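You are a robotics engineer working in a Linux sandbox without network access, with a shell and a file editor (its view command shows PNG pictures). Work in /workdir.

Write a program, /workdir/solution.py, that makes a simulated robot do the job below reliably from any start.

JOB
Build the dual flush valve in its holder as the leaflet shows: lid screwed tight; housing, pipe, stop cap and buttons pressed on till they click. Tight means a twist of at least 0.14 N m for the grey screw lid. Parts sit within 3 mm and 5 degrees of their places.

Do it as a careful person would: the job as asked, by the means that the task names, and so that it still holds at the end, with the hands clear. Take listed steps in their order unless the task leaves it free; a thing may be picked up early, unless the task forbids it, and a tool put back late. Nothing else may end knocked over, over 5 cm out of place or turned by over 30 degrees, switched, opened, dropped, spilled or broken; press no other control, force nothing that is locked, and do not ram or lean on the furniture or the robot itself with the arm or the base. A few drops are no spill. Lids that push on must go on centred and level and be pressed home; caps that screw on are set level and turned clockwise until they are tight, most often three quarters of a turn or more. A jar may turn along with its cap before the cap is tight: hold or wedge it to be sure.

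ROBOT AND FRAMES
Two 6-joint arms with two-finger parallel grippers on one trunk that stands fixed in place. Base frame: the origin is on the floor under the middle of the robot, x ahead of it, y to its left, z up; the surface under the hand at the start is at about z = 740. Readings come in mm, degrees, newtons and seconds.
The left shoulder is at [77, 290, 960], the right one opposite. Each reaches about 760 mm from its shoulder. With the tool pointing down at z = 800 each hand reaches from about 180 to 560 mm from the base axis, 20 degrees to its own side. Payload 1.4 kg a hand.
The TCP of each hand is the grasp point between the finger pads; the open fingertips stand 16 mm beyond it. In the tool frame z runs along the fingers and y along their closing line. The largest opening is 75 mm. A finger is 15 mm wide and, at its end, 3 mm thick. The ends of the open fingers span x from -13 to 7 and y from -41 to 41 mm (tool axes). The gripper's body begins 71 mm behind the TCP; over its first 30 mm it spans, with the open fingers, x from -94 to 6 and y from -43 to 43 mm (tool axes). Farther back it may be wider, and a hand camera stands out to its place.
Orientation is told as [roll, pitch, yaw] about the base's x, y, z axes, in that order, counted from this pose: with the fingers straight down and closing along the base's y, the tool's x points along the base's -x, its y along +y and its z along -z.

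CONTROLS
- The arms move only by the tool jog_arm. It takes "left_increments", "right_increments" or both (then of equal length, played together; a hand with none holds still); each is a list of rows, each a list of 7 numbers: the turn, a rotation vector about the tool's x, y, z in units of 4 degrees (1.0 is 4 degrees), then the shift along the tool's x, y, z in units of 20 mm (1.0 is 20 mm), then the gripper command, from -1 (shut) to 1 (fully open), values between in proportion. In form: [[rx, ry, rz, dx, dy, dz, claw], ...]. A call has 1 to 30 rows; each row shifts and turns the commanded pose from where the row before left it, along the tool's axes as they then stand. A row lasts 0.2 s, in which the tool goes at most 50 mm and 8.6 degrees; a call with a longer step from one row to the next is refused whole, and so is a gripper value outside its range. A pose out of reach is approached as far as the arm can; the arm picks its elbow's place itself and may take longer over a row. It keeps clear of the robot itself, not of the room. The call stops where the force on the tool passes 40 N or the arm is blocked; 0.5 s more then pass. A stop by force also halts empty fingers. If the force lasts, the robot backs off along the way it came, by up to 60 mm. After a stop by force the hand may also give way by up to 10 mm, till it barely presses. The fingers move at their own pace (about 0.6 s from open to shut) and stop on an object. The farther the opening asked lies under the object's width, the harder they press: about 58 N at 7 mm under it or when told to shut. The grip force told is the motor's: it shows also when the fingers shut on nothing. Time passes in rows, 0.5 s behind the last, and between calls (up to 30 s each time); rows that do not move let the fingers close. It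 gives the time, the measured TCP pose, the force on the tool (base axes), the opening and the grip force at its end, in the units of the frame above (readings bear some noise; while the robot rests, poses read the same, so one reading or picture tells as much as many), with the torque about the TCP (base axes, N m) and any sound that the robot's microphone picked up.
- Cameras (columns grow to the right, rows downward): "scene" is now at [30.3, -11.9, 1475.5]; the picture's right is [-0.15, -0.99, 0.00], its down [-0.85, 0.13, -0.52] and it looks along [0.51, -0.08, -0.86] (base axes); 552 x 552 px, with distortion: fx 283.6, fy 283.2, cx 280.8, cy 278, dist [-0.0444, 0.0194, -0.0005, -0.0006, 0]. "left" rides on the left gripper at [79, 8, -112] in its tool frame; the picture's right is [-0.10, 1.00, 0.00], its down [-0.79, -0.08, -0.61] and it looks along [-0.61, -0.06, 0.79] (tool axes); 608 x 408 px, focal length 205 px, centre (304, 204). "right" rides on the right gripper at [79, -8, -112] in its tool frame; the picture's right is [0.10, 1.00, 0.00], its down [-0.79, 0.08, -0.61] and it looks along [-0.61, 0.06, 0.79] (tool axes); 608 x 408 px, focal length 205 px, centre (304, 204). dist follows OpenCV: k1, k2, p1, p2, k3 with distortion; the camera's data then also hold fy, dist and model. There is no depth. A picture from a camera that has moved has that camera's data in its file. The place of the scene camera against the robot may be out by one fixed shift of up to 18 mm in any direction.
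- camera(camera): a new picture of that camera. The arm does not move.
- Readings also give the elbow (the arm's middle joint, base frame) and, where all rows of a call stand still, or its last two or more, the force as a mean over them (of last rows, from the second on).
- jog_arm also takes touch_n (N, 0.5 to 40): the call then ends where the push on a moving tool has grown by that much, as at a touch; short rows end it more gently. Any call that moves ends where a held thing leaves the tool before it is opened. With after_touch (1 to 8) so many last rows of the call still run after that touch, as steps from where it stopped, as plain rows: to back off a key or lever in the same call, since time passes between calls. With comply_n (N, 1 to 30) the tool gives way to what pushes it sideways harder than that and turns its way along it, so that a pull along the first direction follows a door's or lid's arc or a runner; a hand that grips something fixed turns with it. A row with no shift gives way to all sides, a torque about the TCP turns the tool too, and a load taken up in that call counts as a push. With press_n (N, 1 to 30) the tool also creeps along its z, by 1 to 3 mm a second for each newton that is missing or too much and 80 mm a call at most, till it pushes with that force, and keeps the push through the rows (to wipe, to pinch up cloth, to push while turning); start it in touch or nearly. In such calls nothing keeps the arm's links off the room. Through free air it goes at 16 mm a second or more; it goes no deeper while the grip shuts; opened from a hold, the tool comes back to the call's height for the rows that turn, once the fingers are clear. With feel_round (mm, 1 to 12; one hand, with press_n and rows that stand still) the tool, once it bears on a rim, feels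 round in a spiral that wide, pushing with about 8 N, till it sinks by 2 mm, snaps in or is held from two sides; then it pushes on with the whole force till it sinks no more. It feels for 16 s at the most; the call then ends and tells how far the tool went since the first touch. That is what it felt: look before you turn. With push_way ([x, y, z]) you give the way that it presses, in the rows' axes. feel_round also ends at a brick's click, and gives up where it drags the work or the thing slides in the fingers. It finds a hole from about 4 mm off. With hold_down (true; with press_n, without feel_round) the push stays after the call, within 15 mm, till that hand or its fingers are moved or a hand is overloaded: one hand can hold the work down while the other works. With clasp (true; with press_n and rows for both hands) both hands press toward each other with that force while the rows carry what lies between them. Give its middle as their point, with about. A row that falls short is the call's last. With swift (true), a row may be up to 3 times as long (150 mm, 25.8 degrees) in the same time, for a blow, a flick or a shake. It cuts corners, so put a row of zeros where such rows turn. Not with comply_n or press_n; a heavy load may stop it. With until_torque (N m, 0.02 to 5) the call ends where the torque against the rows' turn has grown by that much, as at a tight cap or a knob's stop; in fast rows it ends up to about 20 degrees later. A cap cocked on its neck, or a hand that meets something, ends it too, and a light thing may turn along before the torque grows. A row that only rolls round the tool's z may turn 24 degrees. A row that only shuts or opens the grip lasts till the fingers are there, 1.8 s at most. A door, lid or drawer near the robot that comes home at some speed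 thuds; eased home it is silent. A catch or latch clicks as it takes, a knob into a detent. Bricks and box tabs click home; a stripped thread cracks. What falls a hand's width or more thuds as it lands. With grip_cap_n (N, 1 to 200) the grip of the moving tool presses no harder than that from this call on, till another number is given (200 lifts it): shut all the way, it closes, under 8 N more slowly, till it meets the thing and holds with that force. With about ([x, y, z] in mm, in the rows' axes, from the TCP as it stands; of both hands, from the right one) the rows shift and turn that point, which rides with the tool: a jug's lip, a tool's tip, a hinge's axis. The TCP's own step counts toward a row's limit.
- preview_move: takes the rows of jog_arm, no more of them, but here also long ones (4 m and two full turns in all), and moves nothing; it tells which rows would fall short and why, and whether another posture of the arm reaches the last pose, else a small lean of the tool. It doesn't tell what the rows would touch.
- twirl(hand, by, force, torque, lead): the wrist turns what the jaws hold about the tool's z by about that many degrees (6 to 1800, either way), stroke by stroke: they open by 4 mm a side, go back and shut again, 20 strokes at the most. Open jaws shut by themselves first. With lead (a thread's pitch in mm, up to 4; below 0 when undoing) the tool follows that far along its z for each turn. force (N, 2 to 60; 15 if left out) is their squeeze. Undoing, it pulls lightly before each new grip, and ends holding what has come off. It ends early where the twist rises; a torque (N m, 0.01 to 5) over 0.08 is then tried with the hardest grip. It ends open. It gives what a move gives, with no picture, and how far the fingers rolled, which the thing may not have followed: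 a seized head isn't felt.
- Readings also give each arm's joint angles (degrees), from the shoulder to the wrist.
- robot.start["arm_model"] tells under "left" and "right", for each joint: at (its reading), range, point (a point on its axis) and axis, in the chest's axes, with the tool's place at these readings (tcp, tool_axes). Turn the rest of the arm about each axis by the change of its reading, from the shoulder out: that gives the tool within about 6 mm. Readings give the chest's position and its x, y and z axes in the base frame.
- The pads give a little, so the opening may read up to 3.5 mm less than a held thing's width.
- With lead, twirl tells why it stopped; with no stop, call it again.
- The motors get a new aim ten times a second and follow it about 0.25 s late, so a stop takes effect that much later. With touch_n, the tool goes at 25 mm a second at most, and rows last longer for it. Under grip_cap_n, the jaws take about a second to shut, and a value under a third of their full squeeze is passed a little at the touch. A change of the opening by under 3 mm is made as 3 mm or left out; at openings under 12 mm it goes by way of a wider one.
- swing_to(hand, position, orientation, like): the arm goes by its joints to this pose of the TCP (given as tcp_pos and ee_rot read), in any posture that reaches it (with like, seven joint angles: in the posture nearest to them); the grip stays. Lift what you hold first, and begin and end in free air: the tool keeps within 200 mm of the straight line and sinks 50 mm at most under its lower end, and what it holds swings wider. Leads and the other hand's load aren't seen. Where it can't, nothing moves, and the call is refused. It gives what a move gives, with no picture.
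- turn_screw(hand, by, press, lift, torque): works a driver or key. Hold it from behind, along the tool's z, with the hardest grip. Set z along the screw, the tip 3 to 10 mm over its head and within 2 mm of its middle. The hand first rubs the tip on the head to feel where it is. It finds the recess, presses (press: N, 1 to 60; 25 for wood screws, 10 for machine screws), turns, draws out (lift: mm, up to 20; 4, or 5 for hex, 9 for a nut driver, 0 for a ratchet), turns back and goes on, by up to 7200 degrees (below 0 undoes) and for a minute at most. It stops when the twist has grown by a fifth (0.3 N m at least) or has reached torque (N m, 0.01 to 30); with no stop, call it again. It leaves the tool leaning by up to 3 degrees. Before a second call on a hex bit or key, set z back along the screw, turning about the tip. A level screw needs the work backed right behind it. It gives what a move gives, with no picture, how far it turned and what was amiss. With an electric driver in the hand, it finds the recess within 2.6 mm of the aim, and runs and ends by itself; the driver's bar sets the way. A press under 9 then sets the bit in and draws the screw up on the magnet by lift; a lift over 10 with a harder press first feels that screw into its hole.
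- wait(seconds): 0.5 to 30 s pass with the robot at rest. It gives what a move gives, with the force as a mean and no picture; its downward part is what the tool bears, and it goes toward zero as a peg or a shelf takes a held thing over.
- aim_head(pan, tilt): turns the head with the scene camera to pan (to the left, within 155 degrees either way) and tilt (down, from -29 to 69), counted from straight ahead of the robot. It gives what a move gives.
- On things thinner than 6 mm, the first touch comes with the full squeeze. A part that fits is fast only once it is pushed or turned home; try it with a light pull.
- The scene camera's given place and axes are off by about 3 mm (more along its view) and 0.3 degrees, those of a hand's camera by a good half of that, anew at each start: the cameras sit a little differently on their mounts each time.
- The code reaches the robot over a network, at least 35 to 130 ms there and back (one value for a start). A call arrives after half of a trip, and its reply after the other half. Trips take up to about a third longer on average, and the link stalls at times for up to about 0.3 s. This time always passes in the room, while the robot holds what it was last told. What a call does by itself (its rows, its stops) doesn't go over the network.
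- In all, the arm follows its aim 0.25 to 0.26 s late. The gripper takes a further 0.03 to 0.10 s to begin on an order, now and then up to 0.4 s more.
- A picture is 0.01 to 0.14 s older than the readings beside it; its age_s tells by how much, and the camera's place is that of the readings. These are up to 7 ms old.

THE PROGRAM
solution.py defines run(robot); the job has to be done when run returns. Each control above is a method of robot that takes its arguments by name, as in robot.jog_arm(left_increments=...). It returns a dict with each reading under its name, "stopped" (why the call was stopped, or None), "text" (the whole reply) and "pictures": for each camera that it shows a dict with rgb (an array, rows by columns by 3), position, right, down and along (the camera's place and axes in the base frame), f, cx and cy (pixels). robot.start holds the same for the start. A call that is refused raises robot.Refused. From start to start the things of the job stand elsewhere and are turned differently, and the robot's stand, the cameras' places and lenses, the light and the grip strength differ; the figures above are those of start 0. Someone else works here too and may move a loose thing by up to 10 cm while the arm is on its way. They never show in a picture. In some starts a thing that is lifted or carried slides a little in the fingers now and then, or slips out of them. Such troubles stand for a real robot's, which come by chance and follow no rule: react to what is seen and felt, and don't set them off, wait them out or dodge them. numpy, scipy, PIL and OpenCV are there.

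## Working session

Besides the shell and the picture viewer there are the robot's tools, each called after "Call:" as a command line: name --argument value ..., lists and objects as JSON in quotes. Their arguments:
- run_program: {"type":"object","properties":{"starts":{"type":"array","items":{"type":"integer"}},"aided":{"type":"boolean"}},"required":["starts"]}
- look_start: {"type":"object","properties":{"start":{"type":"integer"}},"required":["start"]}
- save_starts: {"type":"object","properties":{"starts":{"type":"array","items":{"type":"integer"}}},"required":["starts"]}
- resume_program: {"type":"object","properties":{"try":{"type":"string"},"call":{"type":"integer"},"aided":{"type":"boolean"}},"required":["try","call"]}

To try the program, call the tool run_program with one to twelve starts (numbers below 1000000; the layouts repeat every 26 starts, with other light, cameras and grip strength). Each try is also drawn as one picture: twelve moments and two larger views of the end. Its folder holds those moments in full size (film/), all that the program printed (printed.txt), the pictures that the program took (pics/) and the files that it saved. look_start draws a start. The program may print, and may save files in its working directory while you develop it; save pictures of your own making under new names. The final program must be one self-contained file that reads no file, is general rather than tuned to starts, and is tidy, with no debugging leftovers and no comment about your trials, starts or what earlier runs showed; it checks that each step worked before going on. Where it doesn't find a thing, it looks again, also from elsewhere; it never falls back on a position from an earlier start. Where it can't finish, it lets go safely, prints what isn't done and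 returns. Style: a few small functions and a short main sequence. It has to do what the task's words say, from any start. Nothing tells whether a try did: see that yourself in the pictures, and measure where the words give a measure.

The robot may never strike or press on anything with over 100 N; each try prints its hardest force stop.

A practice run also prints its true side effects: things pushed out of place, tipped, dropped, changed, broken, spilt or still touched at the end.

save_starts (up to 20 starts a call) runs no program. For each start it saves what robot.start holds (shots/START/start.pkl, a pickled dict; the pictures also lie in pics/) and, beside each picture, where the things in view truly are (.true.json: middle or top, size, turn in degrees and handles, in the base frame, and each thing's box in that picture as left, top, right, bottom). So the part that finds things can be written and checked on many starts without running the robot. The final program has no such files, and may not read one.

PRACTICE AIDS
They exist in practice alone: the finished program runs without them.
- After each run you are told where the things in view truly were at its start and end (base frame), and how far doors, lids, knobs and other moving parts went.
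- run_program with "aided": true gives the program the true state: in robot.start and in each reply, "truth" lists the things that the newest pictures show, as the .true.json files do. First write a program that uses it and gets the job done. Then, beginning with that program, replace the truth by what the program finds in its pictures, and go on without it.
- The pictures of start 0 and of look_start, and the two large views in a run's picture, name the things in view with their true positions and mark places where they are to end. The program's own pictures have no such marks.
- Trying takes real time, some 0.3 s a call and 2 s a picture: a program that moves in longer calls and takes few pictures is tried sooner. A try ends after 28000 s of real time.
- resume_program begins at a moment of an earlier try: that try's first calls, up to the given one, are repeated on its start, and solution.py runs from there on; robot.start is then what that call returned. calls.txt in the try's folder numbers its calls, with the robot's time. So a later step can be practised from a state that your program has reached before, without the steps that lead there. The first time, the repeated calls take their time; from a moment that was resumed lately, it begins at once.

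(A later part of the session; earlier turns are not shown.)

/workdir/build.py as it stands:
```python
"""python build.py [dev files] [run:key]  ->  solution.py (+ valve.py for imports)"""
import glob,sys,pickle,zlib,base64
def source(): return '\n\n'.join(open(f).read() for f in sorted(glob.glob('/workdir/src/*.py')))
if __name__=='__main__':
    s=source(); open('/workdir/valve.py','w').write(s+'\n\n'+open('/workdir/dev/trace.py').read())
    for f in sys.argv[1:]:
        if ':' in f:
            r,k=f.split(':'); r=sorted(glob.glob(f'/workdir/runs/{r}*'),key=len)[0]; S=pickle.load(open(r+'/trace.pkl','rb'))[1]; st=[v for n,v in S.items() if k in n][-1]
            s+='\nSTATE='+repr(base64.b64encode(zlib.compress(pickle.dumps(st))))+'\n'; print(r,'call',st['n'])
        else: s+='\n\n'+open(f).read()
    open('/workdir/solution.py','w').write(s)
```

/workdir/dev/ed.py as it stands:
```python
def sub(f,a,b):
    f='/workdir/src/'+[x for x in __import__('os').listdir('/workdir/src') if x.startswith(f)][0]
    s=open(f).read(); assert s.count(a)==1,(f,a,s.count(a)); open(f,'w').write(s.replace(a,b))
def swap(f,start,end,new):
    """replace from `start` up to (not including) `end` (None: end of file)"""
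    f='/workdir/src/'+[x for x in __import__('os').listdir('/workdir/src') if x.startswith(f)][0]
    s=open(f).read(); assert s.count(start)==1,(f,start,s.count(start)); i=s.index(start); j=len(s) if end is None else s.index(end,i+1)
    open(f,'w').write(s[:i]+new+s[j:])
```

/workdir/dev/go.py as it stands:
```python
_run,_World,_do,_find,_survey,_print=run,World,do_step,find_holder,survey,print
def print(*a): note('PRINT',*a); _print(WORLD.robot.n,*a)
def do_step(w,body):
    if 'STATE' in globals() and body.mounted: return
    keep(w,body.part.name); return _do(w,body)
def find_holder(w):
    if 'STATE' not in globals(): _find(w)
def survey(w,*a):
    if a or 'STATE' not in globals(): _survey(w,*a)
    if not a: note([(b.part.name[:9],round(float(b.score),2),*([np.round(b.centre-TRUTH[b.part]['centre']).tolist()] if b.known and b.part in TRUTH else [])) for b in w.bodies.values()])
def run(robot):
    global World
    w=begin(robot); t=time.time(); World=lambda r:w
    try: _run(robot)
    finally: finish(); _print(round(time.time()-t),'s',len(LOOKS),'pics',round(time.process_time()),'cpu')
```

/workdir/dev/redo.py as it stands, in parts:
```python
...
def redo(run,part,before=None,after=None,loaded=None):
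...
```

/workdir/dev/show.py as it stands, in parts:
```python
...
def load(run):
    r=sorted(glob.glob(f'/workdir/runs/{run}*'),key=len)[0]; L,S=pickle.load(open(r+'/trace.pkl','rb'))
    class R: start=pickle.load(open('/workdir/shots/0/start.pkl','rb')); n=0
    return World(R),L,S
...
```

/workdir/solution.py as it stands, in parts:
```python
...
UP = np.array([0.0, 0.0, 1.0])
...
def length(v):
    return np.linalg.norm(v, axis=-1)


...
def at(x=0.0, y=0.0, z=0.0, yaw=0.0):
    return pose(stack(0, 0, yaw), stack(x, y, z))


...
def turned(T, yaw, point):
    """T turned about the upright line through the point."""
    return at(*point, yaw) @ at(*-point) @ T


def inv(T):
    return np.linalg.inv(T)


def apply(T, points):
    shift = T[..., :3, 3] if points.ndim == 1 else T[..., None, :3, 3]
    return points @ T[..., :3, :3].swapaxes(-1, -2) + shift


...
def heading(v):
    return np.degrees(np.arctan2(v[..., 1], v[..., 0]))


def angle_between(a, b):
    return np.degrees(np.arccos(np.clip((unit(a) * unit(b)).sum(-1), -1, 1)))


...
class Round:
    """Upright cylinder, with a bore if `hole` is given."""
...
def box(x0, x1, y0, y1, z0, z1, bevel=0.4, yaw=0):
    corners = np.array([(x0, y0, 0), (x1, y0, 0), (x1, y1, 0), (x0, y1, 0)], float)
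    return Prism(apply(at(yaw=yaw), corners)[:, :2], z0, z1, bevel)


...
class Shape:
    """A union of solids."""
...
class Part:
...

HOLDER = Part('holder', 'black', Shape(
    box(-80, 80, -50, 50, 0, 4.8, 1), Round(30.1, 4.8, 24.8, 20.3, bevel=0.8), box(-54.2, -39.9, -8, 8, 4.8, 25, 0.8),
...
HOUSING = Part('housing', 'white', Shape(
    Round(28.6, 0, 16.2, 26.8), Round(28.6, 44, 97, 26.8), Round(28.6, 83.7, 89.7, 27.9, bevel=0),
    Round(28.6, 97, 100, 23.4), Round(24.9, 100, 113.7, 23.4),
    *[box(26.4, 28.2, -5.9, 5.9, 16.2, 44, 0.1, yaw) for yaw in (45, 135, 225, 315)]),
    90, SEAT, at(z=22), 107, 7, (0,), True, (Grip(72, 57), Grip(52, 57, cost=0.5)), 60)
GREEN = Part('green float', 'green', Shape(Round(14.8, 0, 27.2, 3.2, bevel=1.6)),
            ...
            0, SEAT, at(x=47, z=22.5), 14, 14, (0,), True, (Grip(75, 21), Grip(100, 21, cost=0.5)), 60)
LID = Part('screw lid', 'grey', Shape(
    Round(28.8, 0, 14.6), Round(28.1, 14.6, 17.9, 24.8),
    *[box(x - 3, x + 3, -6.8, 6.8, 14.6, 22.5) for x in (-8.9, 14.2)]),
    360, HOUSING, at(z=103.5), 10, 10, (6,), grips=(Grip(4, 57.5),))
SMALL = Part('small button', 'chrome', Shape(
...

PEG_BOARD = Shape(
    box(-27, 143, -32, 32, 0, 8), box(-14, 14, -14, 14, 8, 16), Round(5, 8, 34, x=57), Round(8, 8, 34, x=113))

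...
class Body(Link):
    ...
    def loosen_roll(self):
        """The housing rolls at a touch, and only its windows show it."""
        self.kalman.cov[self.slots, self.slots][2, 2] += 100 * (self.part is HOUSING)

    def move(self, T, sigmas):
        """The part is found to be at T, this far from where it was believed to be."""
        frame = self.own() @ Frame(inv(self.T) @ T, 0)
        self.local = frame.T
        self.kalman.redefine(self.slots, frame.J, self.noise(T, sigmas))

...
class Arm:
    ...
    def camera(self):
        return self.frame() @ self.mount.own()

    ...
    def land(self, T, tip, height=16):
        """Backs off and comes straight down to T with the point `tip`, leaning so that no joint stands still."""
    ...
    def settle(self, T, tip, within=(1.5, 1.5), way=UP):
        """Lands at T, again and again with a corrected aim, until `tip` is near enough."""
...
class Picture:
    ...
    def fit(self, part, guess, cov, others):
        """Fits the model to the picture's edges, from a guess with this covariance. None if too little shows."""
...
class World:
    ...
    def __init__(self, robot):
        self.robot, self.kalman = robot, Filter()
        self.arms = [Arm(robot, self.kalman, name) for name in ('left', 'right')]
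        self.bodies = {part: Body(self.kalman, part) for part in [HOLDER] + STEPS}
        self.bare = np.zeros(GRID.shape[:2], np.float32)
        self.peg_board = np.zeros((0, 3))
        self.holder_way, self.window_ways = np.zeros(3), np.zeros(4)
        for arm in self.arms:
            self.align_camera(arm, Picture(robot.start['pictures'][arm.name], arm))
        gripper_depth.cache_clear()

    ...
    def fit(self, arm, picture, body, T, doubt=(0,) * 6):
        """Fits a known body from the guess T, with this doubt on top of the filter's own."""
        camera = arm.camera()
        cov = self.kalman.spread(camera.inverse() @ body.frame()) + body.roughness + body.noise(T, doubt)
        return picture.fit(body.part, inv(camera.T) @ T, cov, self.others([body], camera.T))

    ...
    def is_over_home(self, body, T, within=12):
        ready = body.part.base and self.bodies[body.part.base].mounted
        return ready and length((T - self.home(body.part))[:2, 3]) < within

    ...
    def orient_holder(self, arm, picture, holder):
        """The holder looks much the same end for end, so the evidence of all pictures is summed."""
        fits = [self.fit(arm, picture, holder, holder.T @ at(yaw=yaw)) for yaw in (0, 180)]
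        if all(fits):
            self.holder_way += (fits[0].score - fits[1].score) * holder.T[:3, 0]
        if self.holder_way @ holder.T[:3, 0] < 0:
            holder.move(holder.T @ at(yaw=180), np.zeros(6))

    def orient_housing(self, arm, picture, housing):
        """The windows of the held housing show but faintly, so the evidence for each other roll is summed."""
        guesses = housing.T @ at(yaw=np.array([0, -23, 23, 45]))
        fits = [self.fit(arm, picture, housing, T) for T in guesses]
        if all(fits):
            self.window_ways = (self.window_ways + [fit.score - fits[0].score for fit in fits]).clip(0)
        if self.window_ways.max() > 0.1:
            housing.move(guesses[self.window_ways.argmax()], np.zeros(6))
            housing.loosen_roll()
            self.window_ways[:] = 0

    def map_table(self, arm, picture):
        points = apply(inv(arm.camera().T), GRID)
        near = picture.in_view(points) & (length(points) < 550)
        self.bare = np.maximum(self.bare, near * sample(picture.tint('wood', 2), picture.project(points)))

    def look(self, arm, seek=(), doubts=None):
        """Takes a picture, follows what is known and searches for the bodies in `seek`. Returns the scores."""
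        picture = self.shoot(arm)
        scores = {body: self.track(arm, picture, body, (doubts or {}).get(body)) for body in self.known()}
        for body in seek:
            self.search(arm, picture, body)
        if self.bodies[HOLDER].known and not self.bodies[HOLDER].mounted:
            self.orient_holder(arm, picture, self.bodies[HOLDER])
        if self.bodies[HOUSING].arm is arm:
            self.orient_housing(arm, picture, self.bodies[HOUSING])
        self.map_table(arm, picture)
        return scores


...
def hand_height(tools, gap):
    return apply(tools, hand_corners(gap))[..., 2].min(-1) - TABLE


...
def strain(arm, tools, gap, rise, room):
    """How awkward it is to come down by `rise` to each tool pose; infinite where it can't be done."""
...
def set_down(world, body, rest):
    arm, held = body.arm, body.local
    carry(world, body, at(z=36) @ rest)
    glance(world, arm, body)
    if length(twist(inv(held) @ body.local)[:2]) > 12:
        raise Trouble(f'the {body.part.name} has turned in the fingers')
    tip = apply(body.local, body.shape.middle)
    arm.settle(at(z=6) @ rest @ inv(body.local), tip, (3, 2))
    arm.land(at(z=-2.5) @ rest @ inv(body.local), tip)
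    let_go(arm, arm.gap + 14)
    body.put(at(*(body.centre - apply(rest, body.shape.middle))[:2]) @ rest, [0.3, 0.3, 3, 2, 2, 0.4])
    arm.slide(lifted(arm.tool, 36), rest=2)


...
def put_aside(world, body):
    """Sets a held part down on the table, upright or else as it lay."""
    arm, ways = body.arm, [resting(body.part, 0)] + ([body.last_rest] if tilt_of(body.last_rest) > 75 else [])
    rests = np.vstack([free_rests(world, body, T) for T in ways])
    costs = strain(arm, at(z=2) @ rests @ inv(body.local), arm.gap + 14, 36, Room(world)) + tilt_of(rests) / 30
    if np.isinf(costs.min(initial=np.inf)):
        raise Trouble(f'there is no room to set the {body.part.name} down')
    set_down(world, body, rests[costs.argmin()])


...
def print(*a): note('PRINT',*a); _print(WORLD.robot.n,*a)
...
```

```bash
cd /workdir; cat > /tmp/a.py <<'E'
import pickle,numpy as np
R=pickle.load(open('/tmp/lidway.pkl','rb')); A=np.array([r[2:] for r in R],float)
for c in (76,78,80,82):
    k=(A[:,3]+A[:,2]/25<c)&~np.isnan(A[:,6]); print(c,k.sum(),np.sort(A[k,6])[:4].round(2),(A[k,6]>.12).mean().round(2))
E
python /tmp/a.py; cp -r src /tmp/src_044
PYTHONPATH=dev python - <<'E'
from ed import *
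sub('b',"""HOLDER = Part('holder',""","""POSTS = [box(26.4, 28.2, -5.9, 5.9, 16.2, 44, 0.1, yaw) for yaw in (45, 135, 225, 315)]  # between the windows
STEMS = [box(x - 3, x + 3, -6.8, 6.8, 14.6, 22.5) for x in (-8.9, 14.2)]                 # under the buttons

HOLDER = Part('holder',""")
sub('b',"""    Round(28.6, 97, 100, 23.4), Round(24.9, 100, 113.7, 23.4),
    *[box(26.4, 28.2, -5.9, 5.9, 16.2, 44, 0.1, yaw) for yaw in (45, 135, 225, 315)]),
""","""    Round(28.6, 97, 100, 23.4), Round(24.9, 100, 113.7, 23.4), *POSTS),
""")
sub('b',"""LID = Part('screw lid', 'grey', Shape(
    Round(28.8, 0, 14.6), Round(28.1, 14.6, 17.9, 24.8),
    *[box(x - 3, x + 3, -6.8, 6.8, 14.6, 22.5) for x in (-8.9, 14.2)]),
    360, HOUSING,""","""LID = Part('screw lid', 'grey', Shape(Round(28.8, 0, 14.6), Round(28.1, 14.6, 17.9, 24.8), *STEMS),
           360, HOUSING,""")
sub('b',"""
PEG_BOARD = Shape(""","""
# For two nearly round parts: the details that show how they are turned, the rest, and the turns that look alike.
DETAILS = {
    HOUSING: (Part('posts', 'white', Shape(*POSTS), 90), Shape(*HOUSING.shape.solids[:2]), (0, -23, 23, 45)),
    LID: (Part('stems', 'grey', Shape(*STEMS), 360), Shape(*LID.shape.solids[:2]), (0, 180))}

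PEG_BOARD = Shape(""")
sub('g',"""        self.holder_way, self.window_ways = np.zeros(3), np.zeros(4)
""","""        self.holder_way = np.zeros(3)
""")
swap('g',"    def orient_housing(","    def map_table(",'''    def orient(self, arm, picture, body):
        """Checks how a nearly round part is turned. Its details count for little in the whole, and are fitted alone."""
        (details, rest, yaws), camera = DETAILS[body.part], arm.camera().T
        guesses, cov = body.T @ at(yaw=np.array(yaws)), np.diag(np.square([0.4, 0.4, 2.5, 0.4, 0.4, 0.4]))
        others = self.others([body], camera) + [(rest, inv(camera) @ body.T)]
        fits = [picture.fit(details, inv(camera) @ T, cov, others) for T in guesses]
        scores = [fit.score for fit in fits] if all(fits) else [0]
        if max(scores) > scores[0] + 0.12:
            body.move(guesses[np.argmax(scores)], np.zeros(6))
            body.loosen_roll()

    def shows_stems(self, arm, lid):
        """Whether the loose lid is seen from near and steeply enough."""
        sight = arm.camera().T[:3, 3] - lid.centre
        return angle_between(sight, UP) + length(sight) / 25 < 78 and not self.is_over_home(lid, lid.T)

''')
swap('g',"        if self.bodies[HOLDER].known and not","        self.map_table(arm, picture)",'''        holder, housing, lid = (self.bodies[part] for part in (HOLDER, HOUSING, LID))
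        if holder.known and not holder.mounted:
            self.orient_holder(arm, picture, holder)
        if housing.arm is arm:
            self.orient(arm, picture, housing)
        if lid.known and self.shows_stems(arm, lid):
            self.orient(arm, picture, lid)
''')
sub('j',"""    tip = apply(body.local, body.shape.middle)
    arm.settle(at(z=6) @ rest @ inv(body.local), tip, (3, 2))
    arm.land(at(z=-2.5) @ rest @ inv(body.local), tip)
""","""    T, tip = rest @ inv(body.local), apply(body.local, body.shape.middle)
    T = at(z=max(0, 2 - hand_height(T, arm.gap + 14))) @ T  # the fingertips may reach past the part
    arm.settle(at(z=6) @ T, tip, (3, 2))
    arm.land(at(z=-2.5) @ T, tip)
""")
sub('j',"costs = strain(arm, at(z=2) @ rests @ inv(body.local)","costs = strain(arm, at(z=8) @ rests @ inv(body.local)")
E
diff -r /tmp/src_044 src; python build.py; awk 'length>120' solution.py
```

```text
76 2567 [-0.09 -0.01 -0.01 -0.  ] 0.96
78 2639 [-0.09 -0.01 -0.01 -0.01] 0.96
80 2698 [-0.27 -0.09 -0.03 -0.01] 0.96
82 2766 [-0.27 -0.23 -0.23 -0.19] 0.95
diff -r /tmp/src_044/b_parts.py src/b_parts.py
33a34,36
> POSTS = [box(26.4, 28.2, -5.9, 5.9, 16.2, 44, 0.1, yaw) for yaw in (45, 135, 225, 315)]  # between the windows
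> STEMS = [box(x - 3, x + 3, -6.8, 6.8, 14.6, 22.5) for x in (-8.9, 14.2)]                 # under the buttons
> 
54,55c57
<     Round(28.6, 97, 100, 23.4), Round(24.9, 100, 113.7, 23.4),
<     *[box(26.4, 28.2, -5.9, 5.9, 16.2, 44, 0.1, yaw) for yaw in (45, 135, 225, 315)]),
---
>     Round(28.6, 97, 100, 23.4), Round(24.9, 100, 113.7, 23.4), *POSTS),
63,66c65,66
< LID = Part('screw lid', 'grey', Shape(
<     Round(28.8, 0, 14.6), Round(28.1, 14.6, 17.9, 24.8),
<     *[box(x - 3, x + 3, -6.8, 6.8, 14.6, 22.5) for x in (-8.9, 14.2)]),
<     360, HOUSING, at(z=103.5), 10, 10, (6,), grips=(Grip(4, 57.5),))
---
> LID = Part('screw lid', 'grey', Shape(Round(28.8, 0, 14.6), Round(28.1, 14.6, 17.9, 24.8), *STEMS),
>            360, HOUSING, at(z=103.5), 10, 10, (6,), grips=(Grip(4, 57.5),))
74a75,79
> 
> # For two nearly round parts: the details that show how they are turned, the rest, and the turns that look alike.
> DETAILS = {
>     HOUSING: (Part('posts', 'white', Shape(*POSTS), 90), Shape(*HOUSING.shape.solids[:2]), (0, -23, 23, 45)),
>     LID: (Part('stems', 'grey', Shape(*STEMS), 360), Shape(*LID.shape.solids[:2]), (0, 180))}
diff -r /tmp/src_044/g_world.py src/g_world.py
57c57
<         self.holder_way, self.window_ways = np.zeros(3), np.zeros(4)
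---
>         self.holder_way = np.zeros(3)
221,230c221,235
<     def orient_housing(self, arm, picture, housing):
<         """The windows of the held housing show but faintly, so the evidence for each other roll is summed."""
<         guesses = housing.T @ at(yaw=np.array([0, -23, 23, 45]))
<         fits = [self.fit(arm, picture, housing, T) for T in guesses]
<         if all(fits):
<             self.window_ways = (self.window_ways + [fit.score - fits[0].score for fit in fits]).clip(0)
<         if self.window_ways.max() > 0.1:
<             housing.move(guesses[self.window_ways.argmax()], np.zeros(6))
<             housing.loosen_roll()
<             self.window_ways[:] = 0
---
>     def orient(self, arm, picture, body):
>         """Checks how a nearly round part is turned. Its details count for little in the whole, and are fitted alone."""
>         (details, rest, yaws), camera = DETAILS[body.part], arm.camera().T
>         guesses, cov = body.T @ at(yaw=np.array(yaws)), np.diag(np.square([0.4, 0.4, 2.5, 0.4, 0.4, 0.4]))
>         others = self.others([body], camera) + [(rest, inv(camera) @ body.T)]
>         fits = [picture.fit(details, inv(camera) @ T, cov, others) for T in guesses]
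>         scores = [fit.score for fit in fits] if all(fits) else [0]
>         if max(scores) > scores[0] + 0.12:
>             body.move(guesses[np.argmax(scores)], np.zeros(6))
>             body.loosen_roll()
> 
>     def shows_stems(self, arm, lid):
>         """Whether the loose lid is seen from near and steeply enough."""
>         sight = arm.camera().T[:3, 3] - lid.centre
>         return angle_between(sight, UP) + length(sight) / 25 < 78 and not self.is_over_home(lid, lid.T)
243,246c248,254
<         if self.bodies[HOLDER].known and not self.bodies[HOLDER].mounted:
<             self.orient_holder(arm, picture, self.bodies[HOLDER])
<         if self.bodies[HOUSING].arm is arm:
<             self.orient_housing(arm, picture, self.bodies[HOUSING])
---
>         holder, housing, lid = (self.bodies[part] for part in (HOLDER, HOUSING, LID))
>         if holder.known and not holder.mounted:
>             self.orient_holder(arm, picture, holder)
>         if housing.arm is arm:
>             self.orient(arm, picture, housing)
>         if lid.known and self.shows_stems(arm, lid):
>             self.orient(arm, picture, lid)
diff -r /tmp/src_044/j_handling.py src/j_handling.py
121,123c121,124
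<     tip = apply(body.local, body.shape.middle)
<     arm.settle(at(z=6) @ rest @ inv(body.local), tip, (3, 2))
<     arm.land(at(z=-2.5) @ rest @ inv(body.local), tip)
---
>     T, tip = rest @ inv(body.local), apply(body.local, body.shape.middle)
>     T = at(z=max(0, 2 - hand_height(T, arm.gap + 14))) @ T  # the fingertips may reach past the part
>     arm.settle(at(z=6) @ T, tip, (3, 2))
>     arm.land(at(z=-2.5) @ T, tip)
147c148
<     costs = strain(arm, at(z=2) @ rests @ inv(body.local), arm.gap + 14, 36, Room(world)) + tilt_of(rests) / 30
---
>     costs = strain(arm, at(z=8) @ rests @ inv(body.local), arm.gap + 14, 36, Room(world)) + tilt_of(rests) / 30
```

```bash
cd /workdir; grep -n "^POSTS\|^STEMS\|^DETAILS" solution.py; python build.py dev/trace.py dev/go.py; cp solution.py /tmp/traced.py; cat build.py | head -40; cat > /tmp/a.py <<'E'
import sys; sys.path.insert(0,'/workdir/dev'); sys.path.insert(0,'/workdir')
from redo import *
for run,part in (('044_start140',LID),('044_start140',HOUSING),('034_start71',HOUSING),('042_start121',HOUSING),('042_start122',LID),('044_start138',LID),('034_start73',LID),('042_start116',HOUSING)):
    out=[]
    def after(w,b,l,i,over,sc):
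        t=l['truth'][part.name]; m=part.symmetry
        if t['tilt']<10: out.append(round((heading(b.T[:3,0])-t['yaw']+m/2)%m-m/2))
    redo(run,part,None,after); print(run,part.name,out)
E
python /tmp/a.py
```

```text
308:POSTS = [box(26.4, 28.2, -5.9, 5.9, 16.2, 44, 0.1, yaw) for yaw in (45, 135, 225, 315)]  # between the windows
309:STEMS = [box(x - 3, x + 3, -6.8, 6.8, 14.6, 22.5) for x in (-8.9, 14.2)]                 # under the buttons
351:DETAILS = {
"""python build.py [dev files] [run:key]  ->  solution.py (+ valve.py for imports)"""
import glob,sys,pickle,zlib,base64
def source(): return '\n\n'.join(open(f).read() for f in sorted(glob.glob('/workdir/src/*.py')))
if __name__=='__main__':
    s=source(); open('/workdir/valve.py','w').write(s+'\n\n'+open('/workdir/dev/trace.py').read())
    for f in sys.argv[1:]:
        if ':' in f:
            r,k=f.split(':'); r=sorted(glob.glob(f'/workdir/runs/{r}*'),key=len)[0]; S=pickle.load(open(r+'/trace.pkl','rb'))[1]; st=[v for n,v in S.items() if k in n][-1]
            s+='\nSTATE='+repr(base64.b64encode(zlib.compress(pickle.dumps(st))))+'\n'; print(r,'call',st['n'])
        else: s+='\n\n'+open(f).read()
    open('/workdir/solution.py','w').write(s)
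044_start140 screw lid [3, 3, 3, 2, 1, 0, 0, 0, -1]
044_start140 housing [-1, -1, -1, 0, 0, -1, -1, 0, 0, 0, 0, 0, 0, 0, 0, 0, -1, 0, 2, 2, 2]
034_start71 housing [0, 0, 0, 0, 0, 0]
042_start121 housing [-3, -3, -3, -3, -3]
042_start122 screw lid [-1, -1, -1, -1, -1, 0, 0, 0, 0, 0, -1, -1, -1, 0]
044_start138 screw lid [-1, -1, -1, -1, -1, -1, 0, -1, -1, -1]
034_start73 screw lid [-2, -1, -1, -1, -1, -1, -1, 0, -1, 0, 0, -1]
042_start116 housing [-1, -1, -1, -1, -1, -1, -1]
```

```bash
cd /workdir; python build.py; grep -c "TRUTH\|pickle\|truth" solution.py; wc -l solution.py; rm -rf /tmp/src_045; cp -r src /tmp/src_045
```

```text
0
2047 solution.py
```

Call:
run_program --starts '[143,144,145,146,147,148,149,150,151,152,153,154]'

```text
start 143: the program ran to its end; ended at 1715 s after 807 calls; force stops 0; side effects: none; picture: runs/045_start143/film.png
truly, at the start (base frame, mm): valve seat middle [601.0, 120.0, 798.0], turned -120.0 degrees; red seal washer middle [506.0, -226.0, 758.0], turned -87.0 degrees; grey lift tube middle [622.0, -72.0, 755.0], turned -96.0 degrees; blue float middle [408.0, -249.0, 755.0], turned 176.0 degrees; steel ring weight middle [650.0, -261.0, 744.0], turned 164.0 degrees; green float middle [319.0, 2.0, 754.0], turned 84.0 degrees; white valve housing middle [396.0, 187.0, 768.0], turned -110.0 degrees; black overflow pipe middle [513.0, -339.0, 808.0], turned -87.0 degrees; yellow stop cap middle [600.0, -407.0, 747.0], turned 177.0 degrees; grey screw lid middle [406.0, 59.0, 751.0], turned 6.0 degrees; large flush button middle [503.0, 323.0, 748.0], turned 140.0 degrees; small flush button middle [481.0, 177.0, 748.0], turned 47.0 degrees; peg board middle [510.0, -284.0, 757.0], turned -87.0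 degrees
truly, at the end (base frame, mm): valve seat middle [497.0, -53.0, 806.0], turned -91.0 degrees; grey lift tube middle [497.0, -51.0, 830.0], turned 22.0 degrees; green float middle [498.0, -2.0, 820.0], turned 82.0 degrees; white valve housing middle [497.0, -50.0, 828.0], turned 90.0 degrees; black overflow pipe middle [497.0, -97.0, 831.0], turned -26.0 degrees; yellow stop cap middle [498.0, -2.0, 862.0], turned -109.0 degrees; grey screw lid middle [497.0, -50.0, 886.0], turned -92.0 degrees; large flush button middle [497.0, -40.0, 898.0], turned -91.0 degrees; small flush button middle [497.0, -65.0, 898.0], turned -92.0 degrees
Trying again: stopped in row 7 (right hand): the held thing left the tool; the commanded pose is now the measured one.
Trying again: stopped in row 7 (right hand): the held thing left the tool; the commanded pose is now the measured one.
Trying again: the screw lid is not where it was.
The valve is built.

start 144: the program ran to its end; ended at 1511 s after 680 calls; force stops 0; side effects: none; picture: runs/045_start144/film.png
truly, at the start (base frame, mm): valve seat middle [255.0, 99.0, 798.0], turned -125.0 degrees; red seal washer middle [528.0, -269.0, 758.0], turned -94.0 degrees; grey lift tube middle [323.0, -380.0, 788.0], turned -78.0 degrees; blue float middle [581.0, -187.0, 755.0], turned -141.0 degrees; steel ring weight middle [411.0, -283.0, 744.0], turned -141.0 degrees; green float middle [343.0, -49.0, 754.0], turned 57.0 degrees; white valve housing middle [507.0, 81.0, 768.0], turned 179.0 degrees; black overflow pipe middle [521.0, -382.0, 808.0], turned -94.0 degrees; grey screw lid middle [384.0, 39.0, 751.0], turned 104.0 degrees; large flush button middle [591.0, -33.0, 748.0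], turned -92.0 degrees; small flush button middle [515.0, -63.0, 748.0], turned 22.0 degrees; peg board middle [524.0, -327.0, 757.0], turned -94.0 degrees
truly, at the end (base frame, mm): valve seat middle [447.0, -104.0, 806.0], turned -90.0 degrees; red seal washer middle [447.0, -101.0, 780.0], turned -149.0 degrees; grey lift tube middle [447.0, -101.0, 830.0], turned -3.0 degrees; blue float middle [447.0, -100.0, 825.0], turned -79.0 degrees; steel ring weight middle [447.0, -100.0, 845.0], turned -170.0 degrees; green float middle [446.0, -53.0, 820.0], turned 57.0 degrees; white valve housing middle [447.0, -101.0, 828.0], turned 90.0 degrees; black overflow pipe middle [447.0, -148.0, 831.0], turned -16.0 degrees; yellow stop cap middle [447.0, -53.0, 862.0], turned -173.0 degrees; grey screw lid middle [447.0, -101.0, 886.0], turned -90.0 degrees; large flush button middle [447.0, -90.0, 898.0], turned -89.0 degrees; small flush button middle [447.0, -116.0, 898.0], turned -88.0 degrees
The valve is built.

start 145: the program ran to its end; ended at 1468 s after 682 calls; force stops 0; side effects: none; picture: runs/045_start145/film.png
truly, at the start (base frame, mm): valve seat middle [559.0, -239.0, 798.0], turned 24.0 degrees; red seal washer middle [364.0, -303.0, 758.0], turned -135.0 degrees; grey lift tube middle [326.0, -491.0, 788.0], turned 52.0 degrees; blue float middle [429.0, -355.0, 755.0], turned 131.0 degrees; steel ring weight middle [312.0, -36.0, 744.0], turned -104.0 degrees; green float middle [242.0, -121.0, 754.0], turned -58.0 degrees; white valve housing middle [476.0, 41.0, 768.0], turned 136.0 degrees; black overflow pipe middle [284.0, -383.0, 808.0], turned -135.0 degrees; yellow stop cap middle [316.0, -216.0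, 747.0], turned 53.0 degrees; grey screw lid middle [673.0, 219.0, 751.0], turned -104.0 degrees; large flush button middle [722.0, -110.0, 748.0], turned 100.0 degrees; small flush button middle [544.0, -89.0, 748.0], turned -33.0 degrees; peg board middle [323.0, -344.0, 757.0], turned -135.0 degrees; valve leaflet middle [659.0, -397.0, 873.0], turned -135.0 degrees
truly, at the end (base frame, mm): valve seat middle [420.0, -142.0, 806.0], turned -136.0 degrees; red seal washer middle [422.0, -140.0, 780.0], turned -148.0 degrees; grey lift tube middle [422.0, -140.0, 830.0], turned 80.0 degrees; green float middle [456.0, -107.0, 820.0], turned -11.0 degrees; white valve housing middle [422.0, -140.0, 828.0], turned -134.0 degrees; black overflow pipe middle [388.0, -173.0, 831.0], turned -105.0 degrees; yellow stop cap middle [456.0, -106.0, 862.0], turned 83.0 degrees; grey screw lid middle [422.0, -140.0, 886.0], turned -134.0 degrees; large flush button middle [429.0, -132.0, 898.0], turned -133.0 degrees; small flush button middle [411.0, -151.0, 898.0], turned -134.0 degrees; peg board middle [325.0, -345.0, 757.0], turned -134.0 degrees; valve carton middle [355.0, -779.0, 790.0], turned -141.0 degrees
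The valve is built.

start 146: the program ran to its end; ended at 1526 s after 725 calls; force stops 1, the hardest at 40 N; side effects: none; picture: runs/045_start146/film.png
truly, at the start (base frame, mm): valve seat middle [610.0, 36.0, 798.0], turned 115.0 degrees; red seal washer middle [594.0, -190.0, 758.0], turned -115.0 degrees; grey lift tube middle [386.0, -276.0, 788.0], turned 93.0 degrees; blue float middle [400.0, -100.0, 755.0], turned 1.0 degrees; steel ring weight middle [338.0, -415.0, 744.0], turned -169.0 degrees; green float middle [638.0, -424.0, 754.0], turned -26.0 degrees; white valve housing middle [446.0, 129.0, 768.0], turned -31.0 degrees; black overflow pipe middle [545.0, -292.0, 808.0], turned -115.0 degrees; yellow stop cap middle [405.0, -412.0, 747.0], turned -29.0 degrees; grey screw lid middle [313.0, -81.0, 751.0], turned 4.0 degrees; small flush button middle [420.0, 15.0, 748.0], turned -140.0 degrees; peg board middle [569.0, -242.0, 757.0], turned -115.0 degrees
truly, at the end (base frame, mm): valve seat middle [497.0, -103.0, 806.0], turned -91.0 degrees; grey lift tube middle [498.0, -100.0, 830.0], turned 62.0 degrees; blue float middle [497.0, -100.0, 825.0], turned 176.0 degrees; green float middle [499.0, -52.0, 820.0], turned 81.0 degrees; white valve housing middle [497.0, -100.0, 828.0], turned -91.0 degrees; black overflow pipe middle [496.0, -147.0, 831.0], turned -38.0 degrees; yellow stop cap middle [498.0, -52.0, 862.0], turned 58.0 degrees; grey screw lid middle [497.0, -100.0, 886.0], turned -92.0 degrees; large flush button middle [498.0, -90.0, 898.0], turned -92.0 degrees; small flush button middle [497.0, -115.0, 898.0], turned -92.0 degrees
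Trying again: stopped in row 6 (left hand): the force on the tool passed its limit at 40 N (the readings are from after the stop); the commanded pose is now the measured one.
Trying again: the screw lid lies differently.
The valve is built.

start 147: the program ran to its end; ended at 1676 s after 736 calls; force stops 0; side effects: none; picture: runs/045_start147/film.png
truly, at the start (base frame, mm): valve seat middle [302.0, 1.0, 798.0], turned -55.0 degrees; red seal washer middle [492.0, -244.0, 758.0], turned -159.0 degrees; grey lift tube middle [516.0, 56.0, 755.0], turned -46.0 degrees; blue float middle [389.0, 74.0, 755.0], turned -109.0 degrees; steel ring weight middle [256.0, -229.0, 744.0], turned -64.0 degrees; white valve housing middle [661.0, -31.0, 768.0], turned -133.0 degrees; black overflow pipe middle [387.0, -286.0, 808.0], turned -159.0 degrees; grey screw lid middle [459.0, 221.0, 751.0], turned 135.0 degrees; large flush button middle [541.0, -93.0, 748.0], turned -163.0 degrees; small flush button middle [564.0, 210.0, 748.0], turned -124.0 degrees; peg board middle [438.0, -266.0, 757.0], turned -159.0 degrees; valve leaflet middle [704.0, -281.0, 873.0], turned -135.0 degrees
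truly, at the end (base frame, mm): valve seat middle [420.0, -71.0, 806.0], turned -136.0 degrees; red seal washer middle [422.0, -69.0, 780.0], turned -170.0 degrees; grey lift tube middle [422.0, -69.0, 830.0], turned -162.0 degrees; green float middle [457.0, -35.0, 820.0], turned -40.0 degrees; white valve housing middle [422.0, -69.0, 828.0], turned 135.0 degrees; black overflow pipe middle [388.0, -102.0, 831.0], turned -132.0 degrees; yellow stop cap middle [456.0, -35.0, 862.0], turned -25.0 degrees; grey screw lid middle [422.0, -69.0, 886.0], turned -134.0 degrees; large flush button middle [429.0, -61.0, 898.0], turned -134.0 degrees; small flush button middle [412.0, -80.0, 898.0], turned -134.0 degrees; valve carton middle [355.0, -708.0, 790.0], turned -141.0 degrees; peg board middle [439.0, -265.0, 757.0], turned -159.0 degrees
The valve is built.

start 148: the program ran to its end; ended at 1458 s after 670 calls; force stops 0; side effects: none; picture: runs/045_start148/film.png
truly, at the start (base frame, mm): valve seat middle [370.0, 153.0, 798.0], turned 173.0 degrees; red seal washer middle [614.0, -148.0, 758.0], turned -98.0 degrees; grey lift tube middle [288.0, -336.0, 788.0], turned 134.0 degrees; blue float middle [308.0, -160.0, 755.0], turned 130.0 degrees; steel ring weight middle [481.0, -183.0, 744.0], turned 124.0 degrees; green float middle [446.0, -261.0, 754.0], turned 6.0 degrees; white valve housing middle [307.0, 338.0, 768.0], turned -121.0 degrees; black overflow pipe middle [597.0, -260.0, 808.0], turned -98.0 degrees; yellow stop cap middle [315.0, -99.0, 747.0], turned 61.0 degrees; grey screw lid middle [618.0, -5.0, 751.0], turned 41.0 degrees; large flush button middle [273.0, 7.0, 748.0], turned -169.0 degrees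; small flush button middle [530.0, 279.0, 748.0], turned 129.0 degrees; peg board middle [605.0, -205.0, 757.0], turned -98.0 degrees
truly, at the end (base frame, mm): valve seat middle [447.0, -53.0, 806.0], turned -91.0 degrees; grey lift tube middle [447.0, -51.0, 830.0], turned 53.0 degrees; green float middle [449.0, -3.0, 820.0], turned 14.0 degrees; white valve housing middle [447.0, -50.0, 828.0], turned 88.0 degrees; black overflow pipe middle [446.0, -97.0, 831.0], turned -25.0 degrees; yellow stop cap middle [448.0, -2.0, 862.0], turned 73.0 degrees; grey screw lid middle [447.0, -50.0, 886.0], turned -90.0 degrees; large flush button middle [447.0, -40.0, 898.0], turned -89.0 degrees; small flush button middle [447.0, -66.0, 898.0], turned -90.0 degrees
The valve is built.

start 149: the program ran to its end; ended at 1041 s after 518 calls; force stops 0; side effects: none; picture: runs/045_start149/film.png
truly, at the start (base frame, mm): valve seat middle [348.0, 214.0, 798.0], turned 172.0 degrees; red seal washer middle [511.0, -325.0, 758.0], turned -76.0 degrees; grey lift tube middle [285.0, -360.0, 788.0], turned 148.0 degrees; blue float middle [480.0, -222.0, 755.0], turned 36.0 degrees; steel ring weight middle [373.0, -472.0, 744.0], turned 141.0 degrees; green float middle [432.0, -367.0, 754.0], turned 136.0 degrees; white valve housing middle [509.0, 54.0, 768.0], turned 151.0 degrees; black overflow pipe middle [538.0, -435.0, 808.0], turned -76.0 degrees; yellow stop cap middle [575.0, -233.0, 747.0], turned 145.0 degrees; grey screw lid middle [544.0, -139.0, 751.0], turned 4.0 degrees; large flush button middle [243.0, 163.0, 748.0], turned 71.0 degrees; small flush button middle [307.0, 56.0, 748.0], turned -11.0 degrees; peg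 board middle [525.0, -381.0, 757.0], turned -76.0 degrees
truly, at the end (base frame, mm): valve seat middle [397.0, -153.0, 806.0], turned -91.0 degrees; red seal washer middle [397.0, -151.0, 780.0], turned 146.0 degrees; grey lift tube middle [397.0, -150.0, 830.0], turned -156.0 degrees; blue float middle [397.0, -150.0, 825.0], turned -6.0 degrees; steel ring weight middle [397.0, -150.0, 845.0], turned 96.0 degrees; green float middle [398.0, -102.0, 820.0], turned -35.0 degrees; white valve housing middle [397.0, -150.0, 828.0], turned -91.0 degrees; black overflow pipe middle [396.0, -197.0, 831.0], turned 14.0 degrees; yellow stop cap middle [398.0, -102.0, 862.0], turned 130.0 degrees; grey screw lid middle [397.0, -150.0, 886.0], turned -91.0 degrees; large flush button middle [397.0, -140.0, 898.0], turned -89.0 degrees; small flush button middle [397.0, -166.0, 898.0], turned -92.0 degrees; peg board middle [523.0, -381.0, 757.0], turned -76.0 degrees
The valve is built.

start 150: the program ran to its end; ended at 1376 s after 661 calls; force stops 0; side effects: none; picture: runs/045_start150/film.png
truly, at the start (base frame, mm): valve seat middle [493.0, 145.0, 798.0], turned -20.0 degrees; red seal washer middle [450.0, -215.0, 758.0], turned -92.0 degrees; grey lift tube middle [618.0, -285.0, 788.0], turned -45.0 degrees; blue float middle [352.0, -175.0, 755.0], turned 12.0 degrees; steel ring weight middle [288.0, -216.0, 744.0], turned 110.0 degrees; green float middle [552.0, -86.0, 754.0], turned 126.0 degrees; white valve housing middle [360.0, 235.0, 768.0], turned -95.0 degrees; black overflow pipe middle [445.0, -328.0, 808.0], turned -92.0 degrees; yellow stop cap middle [345.0, -71.0, 747.0], turned 124.0 degrees; grey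 screw lid middle [591.0, 37.0, 751.0], turned -104.0 degrees; large flush button middle [291.0, -28.0, 748.0], turned 70.0 degrees; small flush button middle [287.0, 30.0, 748.0], turned 96.0 degrees; peg board middle [447.0, -273.0, 757.0], turned -92.0 degrees
truly, at the end (base frame, mm): valve seat middle [447.0, -54.0, 806.0], turned -89.0 degrees; grey lift tube middle [447.0, -50.0, 830.0], turned -14.0 degrees; green float middle [446.0, -3.0, 820.0], turned 109.0 degrees; white valve housing middle [447.0, -51.0, 828.0], turned 89.0 degrees; black overflow pipe middle [448.0, -98.0, 831.0], turned -16.0 degrees; yellow stop cap middle [446.0, -3.0, 862.0], turned 126.0 degrees; grey screw lid middle [447.0, -51.0, 886.0], turned -90.0 degrees; large flush button middle [447.0, -40.0, 898.0], turned -90.0 degrees; small flush button middle [447.0, -66.0, 898.0], turned -90.0 degrees; peg board middle [448.0, -272.0, 757.0], turned -92.0 degrees
Trying again: the valve seat is not where it was.
Trying again: the ring weight does not sit right.
Trying again: the ring weight has settled by itself.
Trying again: the small button is not where it was.
Trying again: the large button is badly held.
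The valve is built.

start 151: the program ran to its end; ended at 1299 s after 620 calls; force stops 0; side effects: none; picture: runs/045_start151/film.png
truly, at the start (base frame, mm): valve seat middle [496.0, -38.0, 798.0], turned -80.0 degrees; red seal washer middle [642.0, -295.0, 758.0], turned -76.0 degrees; grey lift tube middle [527.0, -560.0, 788.0], turned 60.0 degrees; blue float middle [532.0, -460.0, 755.0], turned 161.0 degrees; steel ring weight middle [368.0, -152.0, 744.0], turned 172.0 degrees; green float middle [315.0, -196.0, 754.0], turned -91.0 degrees; white valve housing middle [503.0, 131.0, 768.0], turned -30.0 degrees; black overflow pipe middle [669.0, -404.0, 808.0], turned -76.0 degrees; yellow stop cap middle [536.0, -337.0, 747.0], turned -123.0 degrees; grey screw lid middle [629.0, -103.0, 751.0], turned -136.0 degrees; large flush button middle [639.0, 74.0, 748.0], turned 180.0 degrees; small flush button middle [370.0, -11.0, 748.0], turned -179.0 degrees; peg board middle [656.0, -351.0, 757.0], turned -76.0 degrees
truly, at the end (base frame, mm): valve seat middle [497.0, -203.0, 806.0], turned -91.0 degrees; red seal washer middle [498.0, -200.0, 780.0], turned 13.0 degrees; grey lift tube middle [497.0, -200.0, 830.0], turned 88.0 degrees; blue float middle [497.0, -199.0, 825.0], turned -21.0 degrees; green float middle [498.0, -152.0, 820.0], turned 14.0 degrees; white valve housing middle [497.0, -200.0, 828.0], turned 179.0 degrees; black overflow pipe middle [496.0, -247.0, 831.0], turned 13.0 degrees; yellow stop cap middle [498.0, -152.0, 862.0], turned -110.0 degrees; grey screw lid middle [497.0, -200.0, 886.0], turned -91.0 degrees; large flush button middle [497.0, -190.0, 898.0], turned -90.0 degrees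; small flush button middle [497.0, -216.0, 898.0], turned -91.0 degrees
The valve is built.

start 152: the program ran to its end; ended at 1601 s after 753 calls; force stops 0; side effects: none; picture: runs/045_start152/film.png
truly, at the start (base frame, mm): valve seat middle [580.0, 63.0, 798.0], turned -132.0 degrees; red seal washer middle [523.0, -228.0, 758.0], turned -78.0 degrees; grey lift tube middle [342.0, -187.0, 788.0], turned 83.0 degrees; blue float middle [615.0, -61.0, 755.0], turned 35.0 degrees; steel ring weight middle [494.0, -473.0, 744.0], turned -82.0 degrees; green float middle [651.0, -253.0, 754.0], turned -157.0 degrees; white valve housing middle [578.0, 199.0, 768.0], turned -155.0 degrees; black overflow pipe middle [546.0, -339.0, 808.0], turned -78.0 degrees; yellow stop cap middle [381.0, -285.0, 747.0], turned 23.0 degrees; grey screw lid middle [358.0, 30.0, 751.0], turned 8.0 degrees; large flush button middle [379.0, 208.0, 748.0], turned 45.0 degrees; small flush button middle [477.0, 310.0, 748.0], turned -164.0 degrees; peg board middle [535.0, -285.0, 757.0], turned -78.0 degrees
truly, at the end (base frame, mm): valve seat middle [497.0, -103.0, 806.0], turned -91.0 degrees; grey lift tube middle [498.0, -100.0, 830.0], turned 21.0 degrees; green float middle [498.0, -52.0, 820.0], turned -70.0 degrees; white valve housing middle [497.0, -100.0, 828.0], turned 89.0 degrees; black overflow pipe middle [496.0, -147.0, 831.0], turned -4.0 degrees; yellow stop cap middle [498.0, -52.0, 862.0], turned 113.0 degrees; grey screw lid middle [497.0, -100.0, 886.0], turned -92.0 degrees; large flush button middle [497.0, -90.0, 898.0], turned -92.0 degrees; small flush button middle [497.0, -115.0, 898.0], turned -91.0 degrees
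The valve is built.

start 153: the program ran to its end; ended at 1452 s after 658 calls; force stops 0; side effects: none; picture: runs/045_start153/film.png
truly, at the start (base frame, mm): valve seat middle [358.0, 588.0, 798.0], turned -159.0 degrees; red seal washer middle [478.0, 11.0, 758.0], turned -100.0 degrees; grey lift tube middle [328.0, 189.0, 788.0], turned -128.0 degrees; blue float middle [623.0, -73.0, 755.0], turned 88.0 degrees; steel ring weight middle [368.0, -110.0, 744.0], turned -75.0 degrees; green float middle [448.0, -201.0, 754.0], turned -96.0 degrees; white valve housing middle [446.0, 479.0, 768.0], turned -11.0 degrees; black overflow pipe middle [458.0, -101.0, 808.0], turned -100.0 degrees; yellow stop cap middle [295.0, 55.0, 747.0], turned 126.0 degrees; grey screw lid middle [665.0, 379.0, 751.0], turned -9.0 degrees; large flush button middle [715.0, 452.0, 748.0], turned 178.0 degrees; small flush button middle [538.0, 379.0, 748.0], turned 174.0 degrees; peg board middle [467.0, -47.0, 757.0], turned -100.0 degrees
truly, at the end (base frame, mm): valve seat middle [447.0, 147.0, 806.0], turned -91.0 degrees; grey lift tube middle [448.0, 150.0, 830.0], turned -55.0 degrees; green float middle [448.0, 197.0, 820.0], turned -141.0 degrees; white valve housing middle [447.0, 150.0, 828.0], turned 89.0 degrees; black overflow pipe middle [447.0, 103.0, 831.0], turned -26.0 degrees; yellow stop cap middle [448.0, 198.0, 862.0], turned -71.0 degrees; grey screw lid middle [447.0, 150.0, 886.0], turned -91.0 degrees; large flush button middle [448.0, 160.0, 898.0], turned -91.0 degrees; small flush button middle [447.0, 135.0, 898.0], turned -94.0 degrees
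Trying again: the green float is not where it was.
The valve is built.

start 154: the program ran to its end; ended at 1404 s after 673 calls; force stops 0; side effects: none; picture: runs/045_start154/film.png
truly, at the start (base frame, mm): valve seat middle [473.0, 131.0, 798.0], turned 62.0 degrees; red seal washer middle [590.0, -302.0, 758.0], turned -101.0 degrees; grey lift tube middle [632.0, -153.0, 788.0], turned -43.0 degrees; blue float middle [348.0, -171.0, 755.0], turned 7.0 degrees; steel ring weight middle [489.0, -315.0, 744.0], turned -53.0 degrees; green float middle [354.0, -416.0, 754.0], turned -92.0 degrees; white valve housing middle [581.0, 310.0, 768.0], turned -167.0 degrees; black overflow pipe middle [568.0, -413.0, 808.0], turned -101.0 degrees; yellow stop cap middle [417.0, -114.0, 747.0], turned 128.0 degrees; grey screw lid middle [364.0, 256.0, 751.0], turned -62.0 degrees; large flush button middle [631.0, -27.0, 748.0], turned 73.0 degrees; small flush button middle [388.0, 22.0, 748.0], turned -162.0 degrees; peg board middle [579.0, -359.0, 757.0], turned -101.0 degrees
truly, at the end (base frame, mm): valve seat middle [497.0, -103.0, 806.0], turned -91.0 degrees; grey lift tube middle [497.0, -100.0, 830.0], turned -31.0 degrees; blue float middle [497.0, -101.0, 825.0], turned -24.0 degrees; green float middle [497.0, -52.0, 820.0], turned 87.0 degrees; white valve housing middle [497.0, -100.0, 828.0], turned 89.0 degrees; black overflow pipe middle [496.0, -147.0, 831.0], turned -11.0 degrees; yellow stop cap middle [497.0, -52.0, 862.0], turned 98.0 degrees; grey screw lid middle [497.0, -100.0, 886.0], turned -91.0 degrees; large flush button middle [497.0, -90.0, 898.0], turned -91.0 degrees; small flush button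 middle [497.0, -116.0, 898.0], turned -90.0 degrees
The valve is built.
```

```bash
cd /workdir; cp solution.py /tmp/solution_045.py; ls runs/045_start146; ls runs/045_start146/film | head -20; ls runs/045_start146/pics | tail -4; grep -n -i "stop\|force" runs/045_start146/calls.txt | head; head -3 runs/045_start146/calls.txt | cut -c1-200; grep -n -i "stop\|left the" runs/045_start143/calls.txt | cut -c1-200| head; cat dev/pm.py
```

```text
calls.txt
film
film.png
pics
printed.txt
solution.py
00_0s.png
01_64s.png
02_114s.png
03_172s.png
04_241s.png
05_341s.png
06_528s.png
07_735s.png
08_958s.png
09_1119s.png
10_1307s.png
11_1526s.png
779_right.json
779_right.png
781_right.json
781_right.png
1 0.7 s camera
2 2.0 s camera
3 6.9 s jog_arm
# montage of a plain run's pictures: pm.py RUN from to [x0 y0 x1 y1] [scale] [cols]
import sys,glob,cv2,numpy as np,os
run,a,b=sys.argv[1],int(sys.argv[2]),int(sys.argv[3]); r=[int(v) for v in sys.argv[4:8]] or [0,0,608,408]
k=float(sys.argv[8]) if len(sys.argv)>8 else .6; cols=int(sys.argv[9]) if len(sys.argv)>9 else 4
ims=[]
for f in sorted(glob.glob(f'/workdir/runs/{run}/pics/*.png')):
    n=int(os.path.basename(f).split('_')[0])
    if a<=n<=b and 'scene' not in f:
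        im=cv2.resize(cv2.imread(f)[r[1]:r[3],r[0]:r[2]],None,fx=k,fy=k,interpolation=cv2.INTER_CUBIC); cv2.putText(im,str(n),(3,16),0,.55,(0,255,255),2); ims.append(im)
while len(ims)%cols: ims.append(ims[0]*0)
cv2.imwrite('/workdir/v/a.png',np.vstack([np.hstack(ims[i:i+cols]) for i in range(0,len(ims),cols)]))
```

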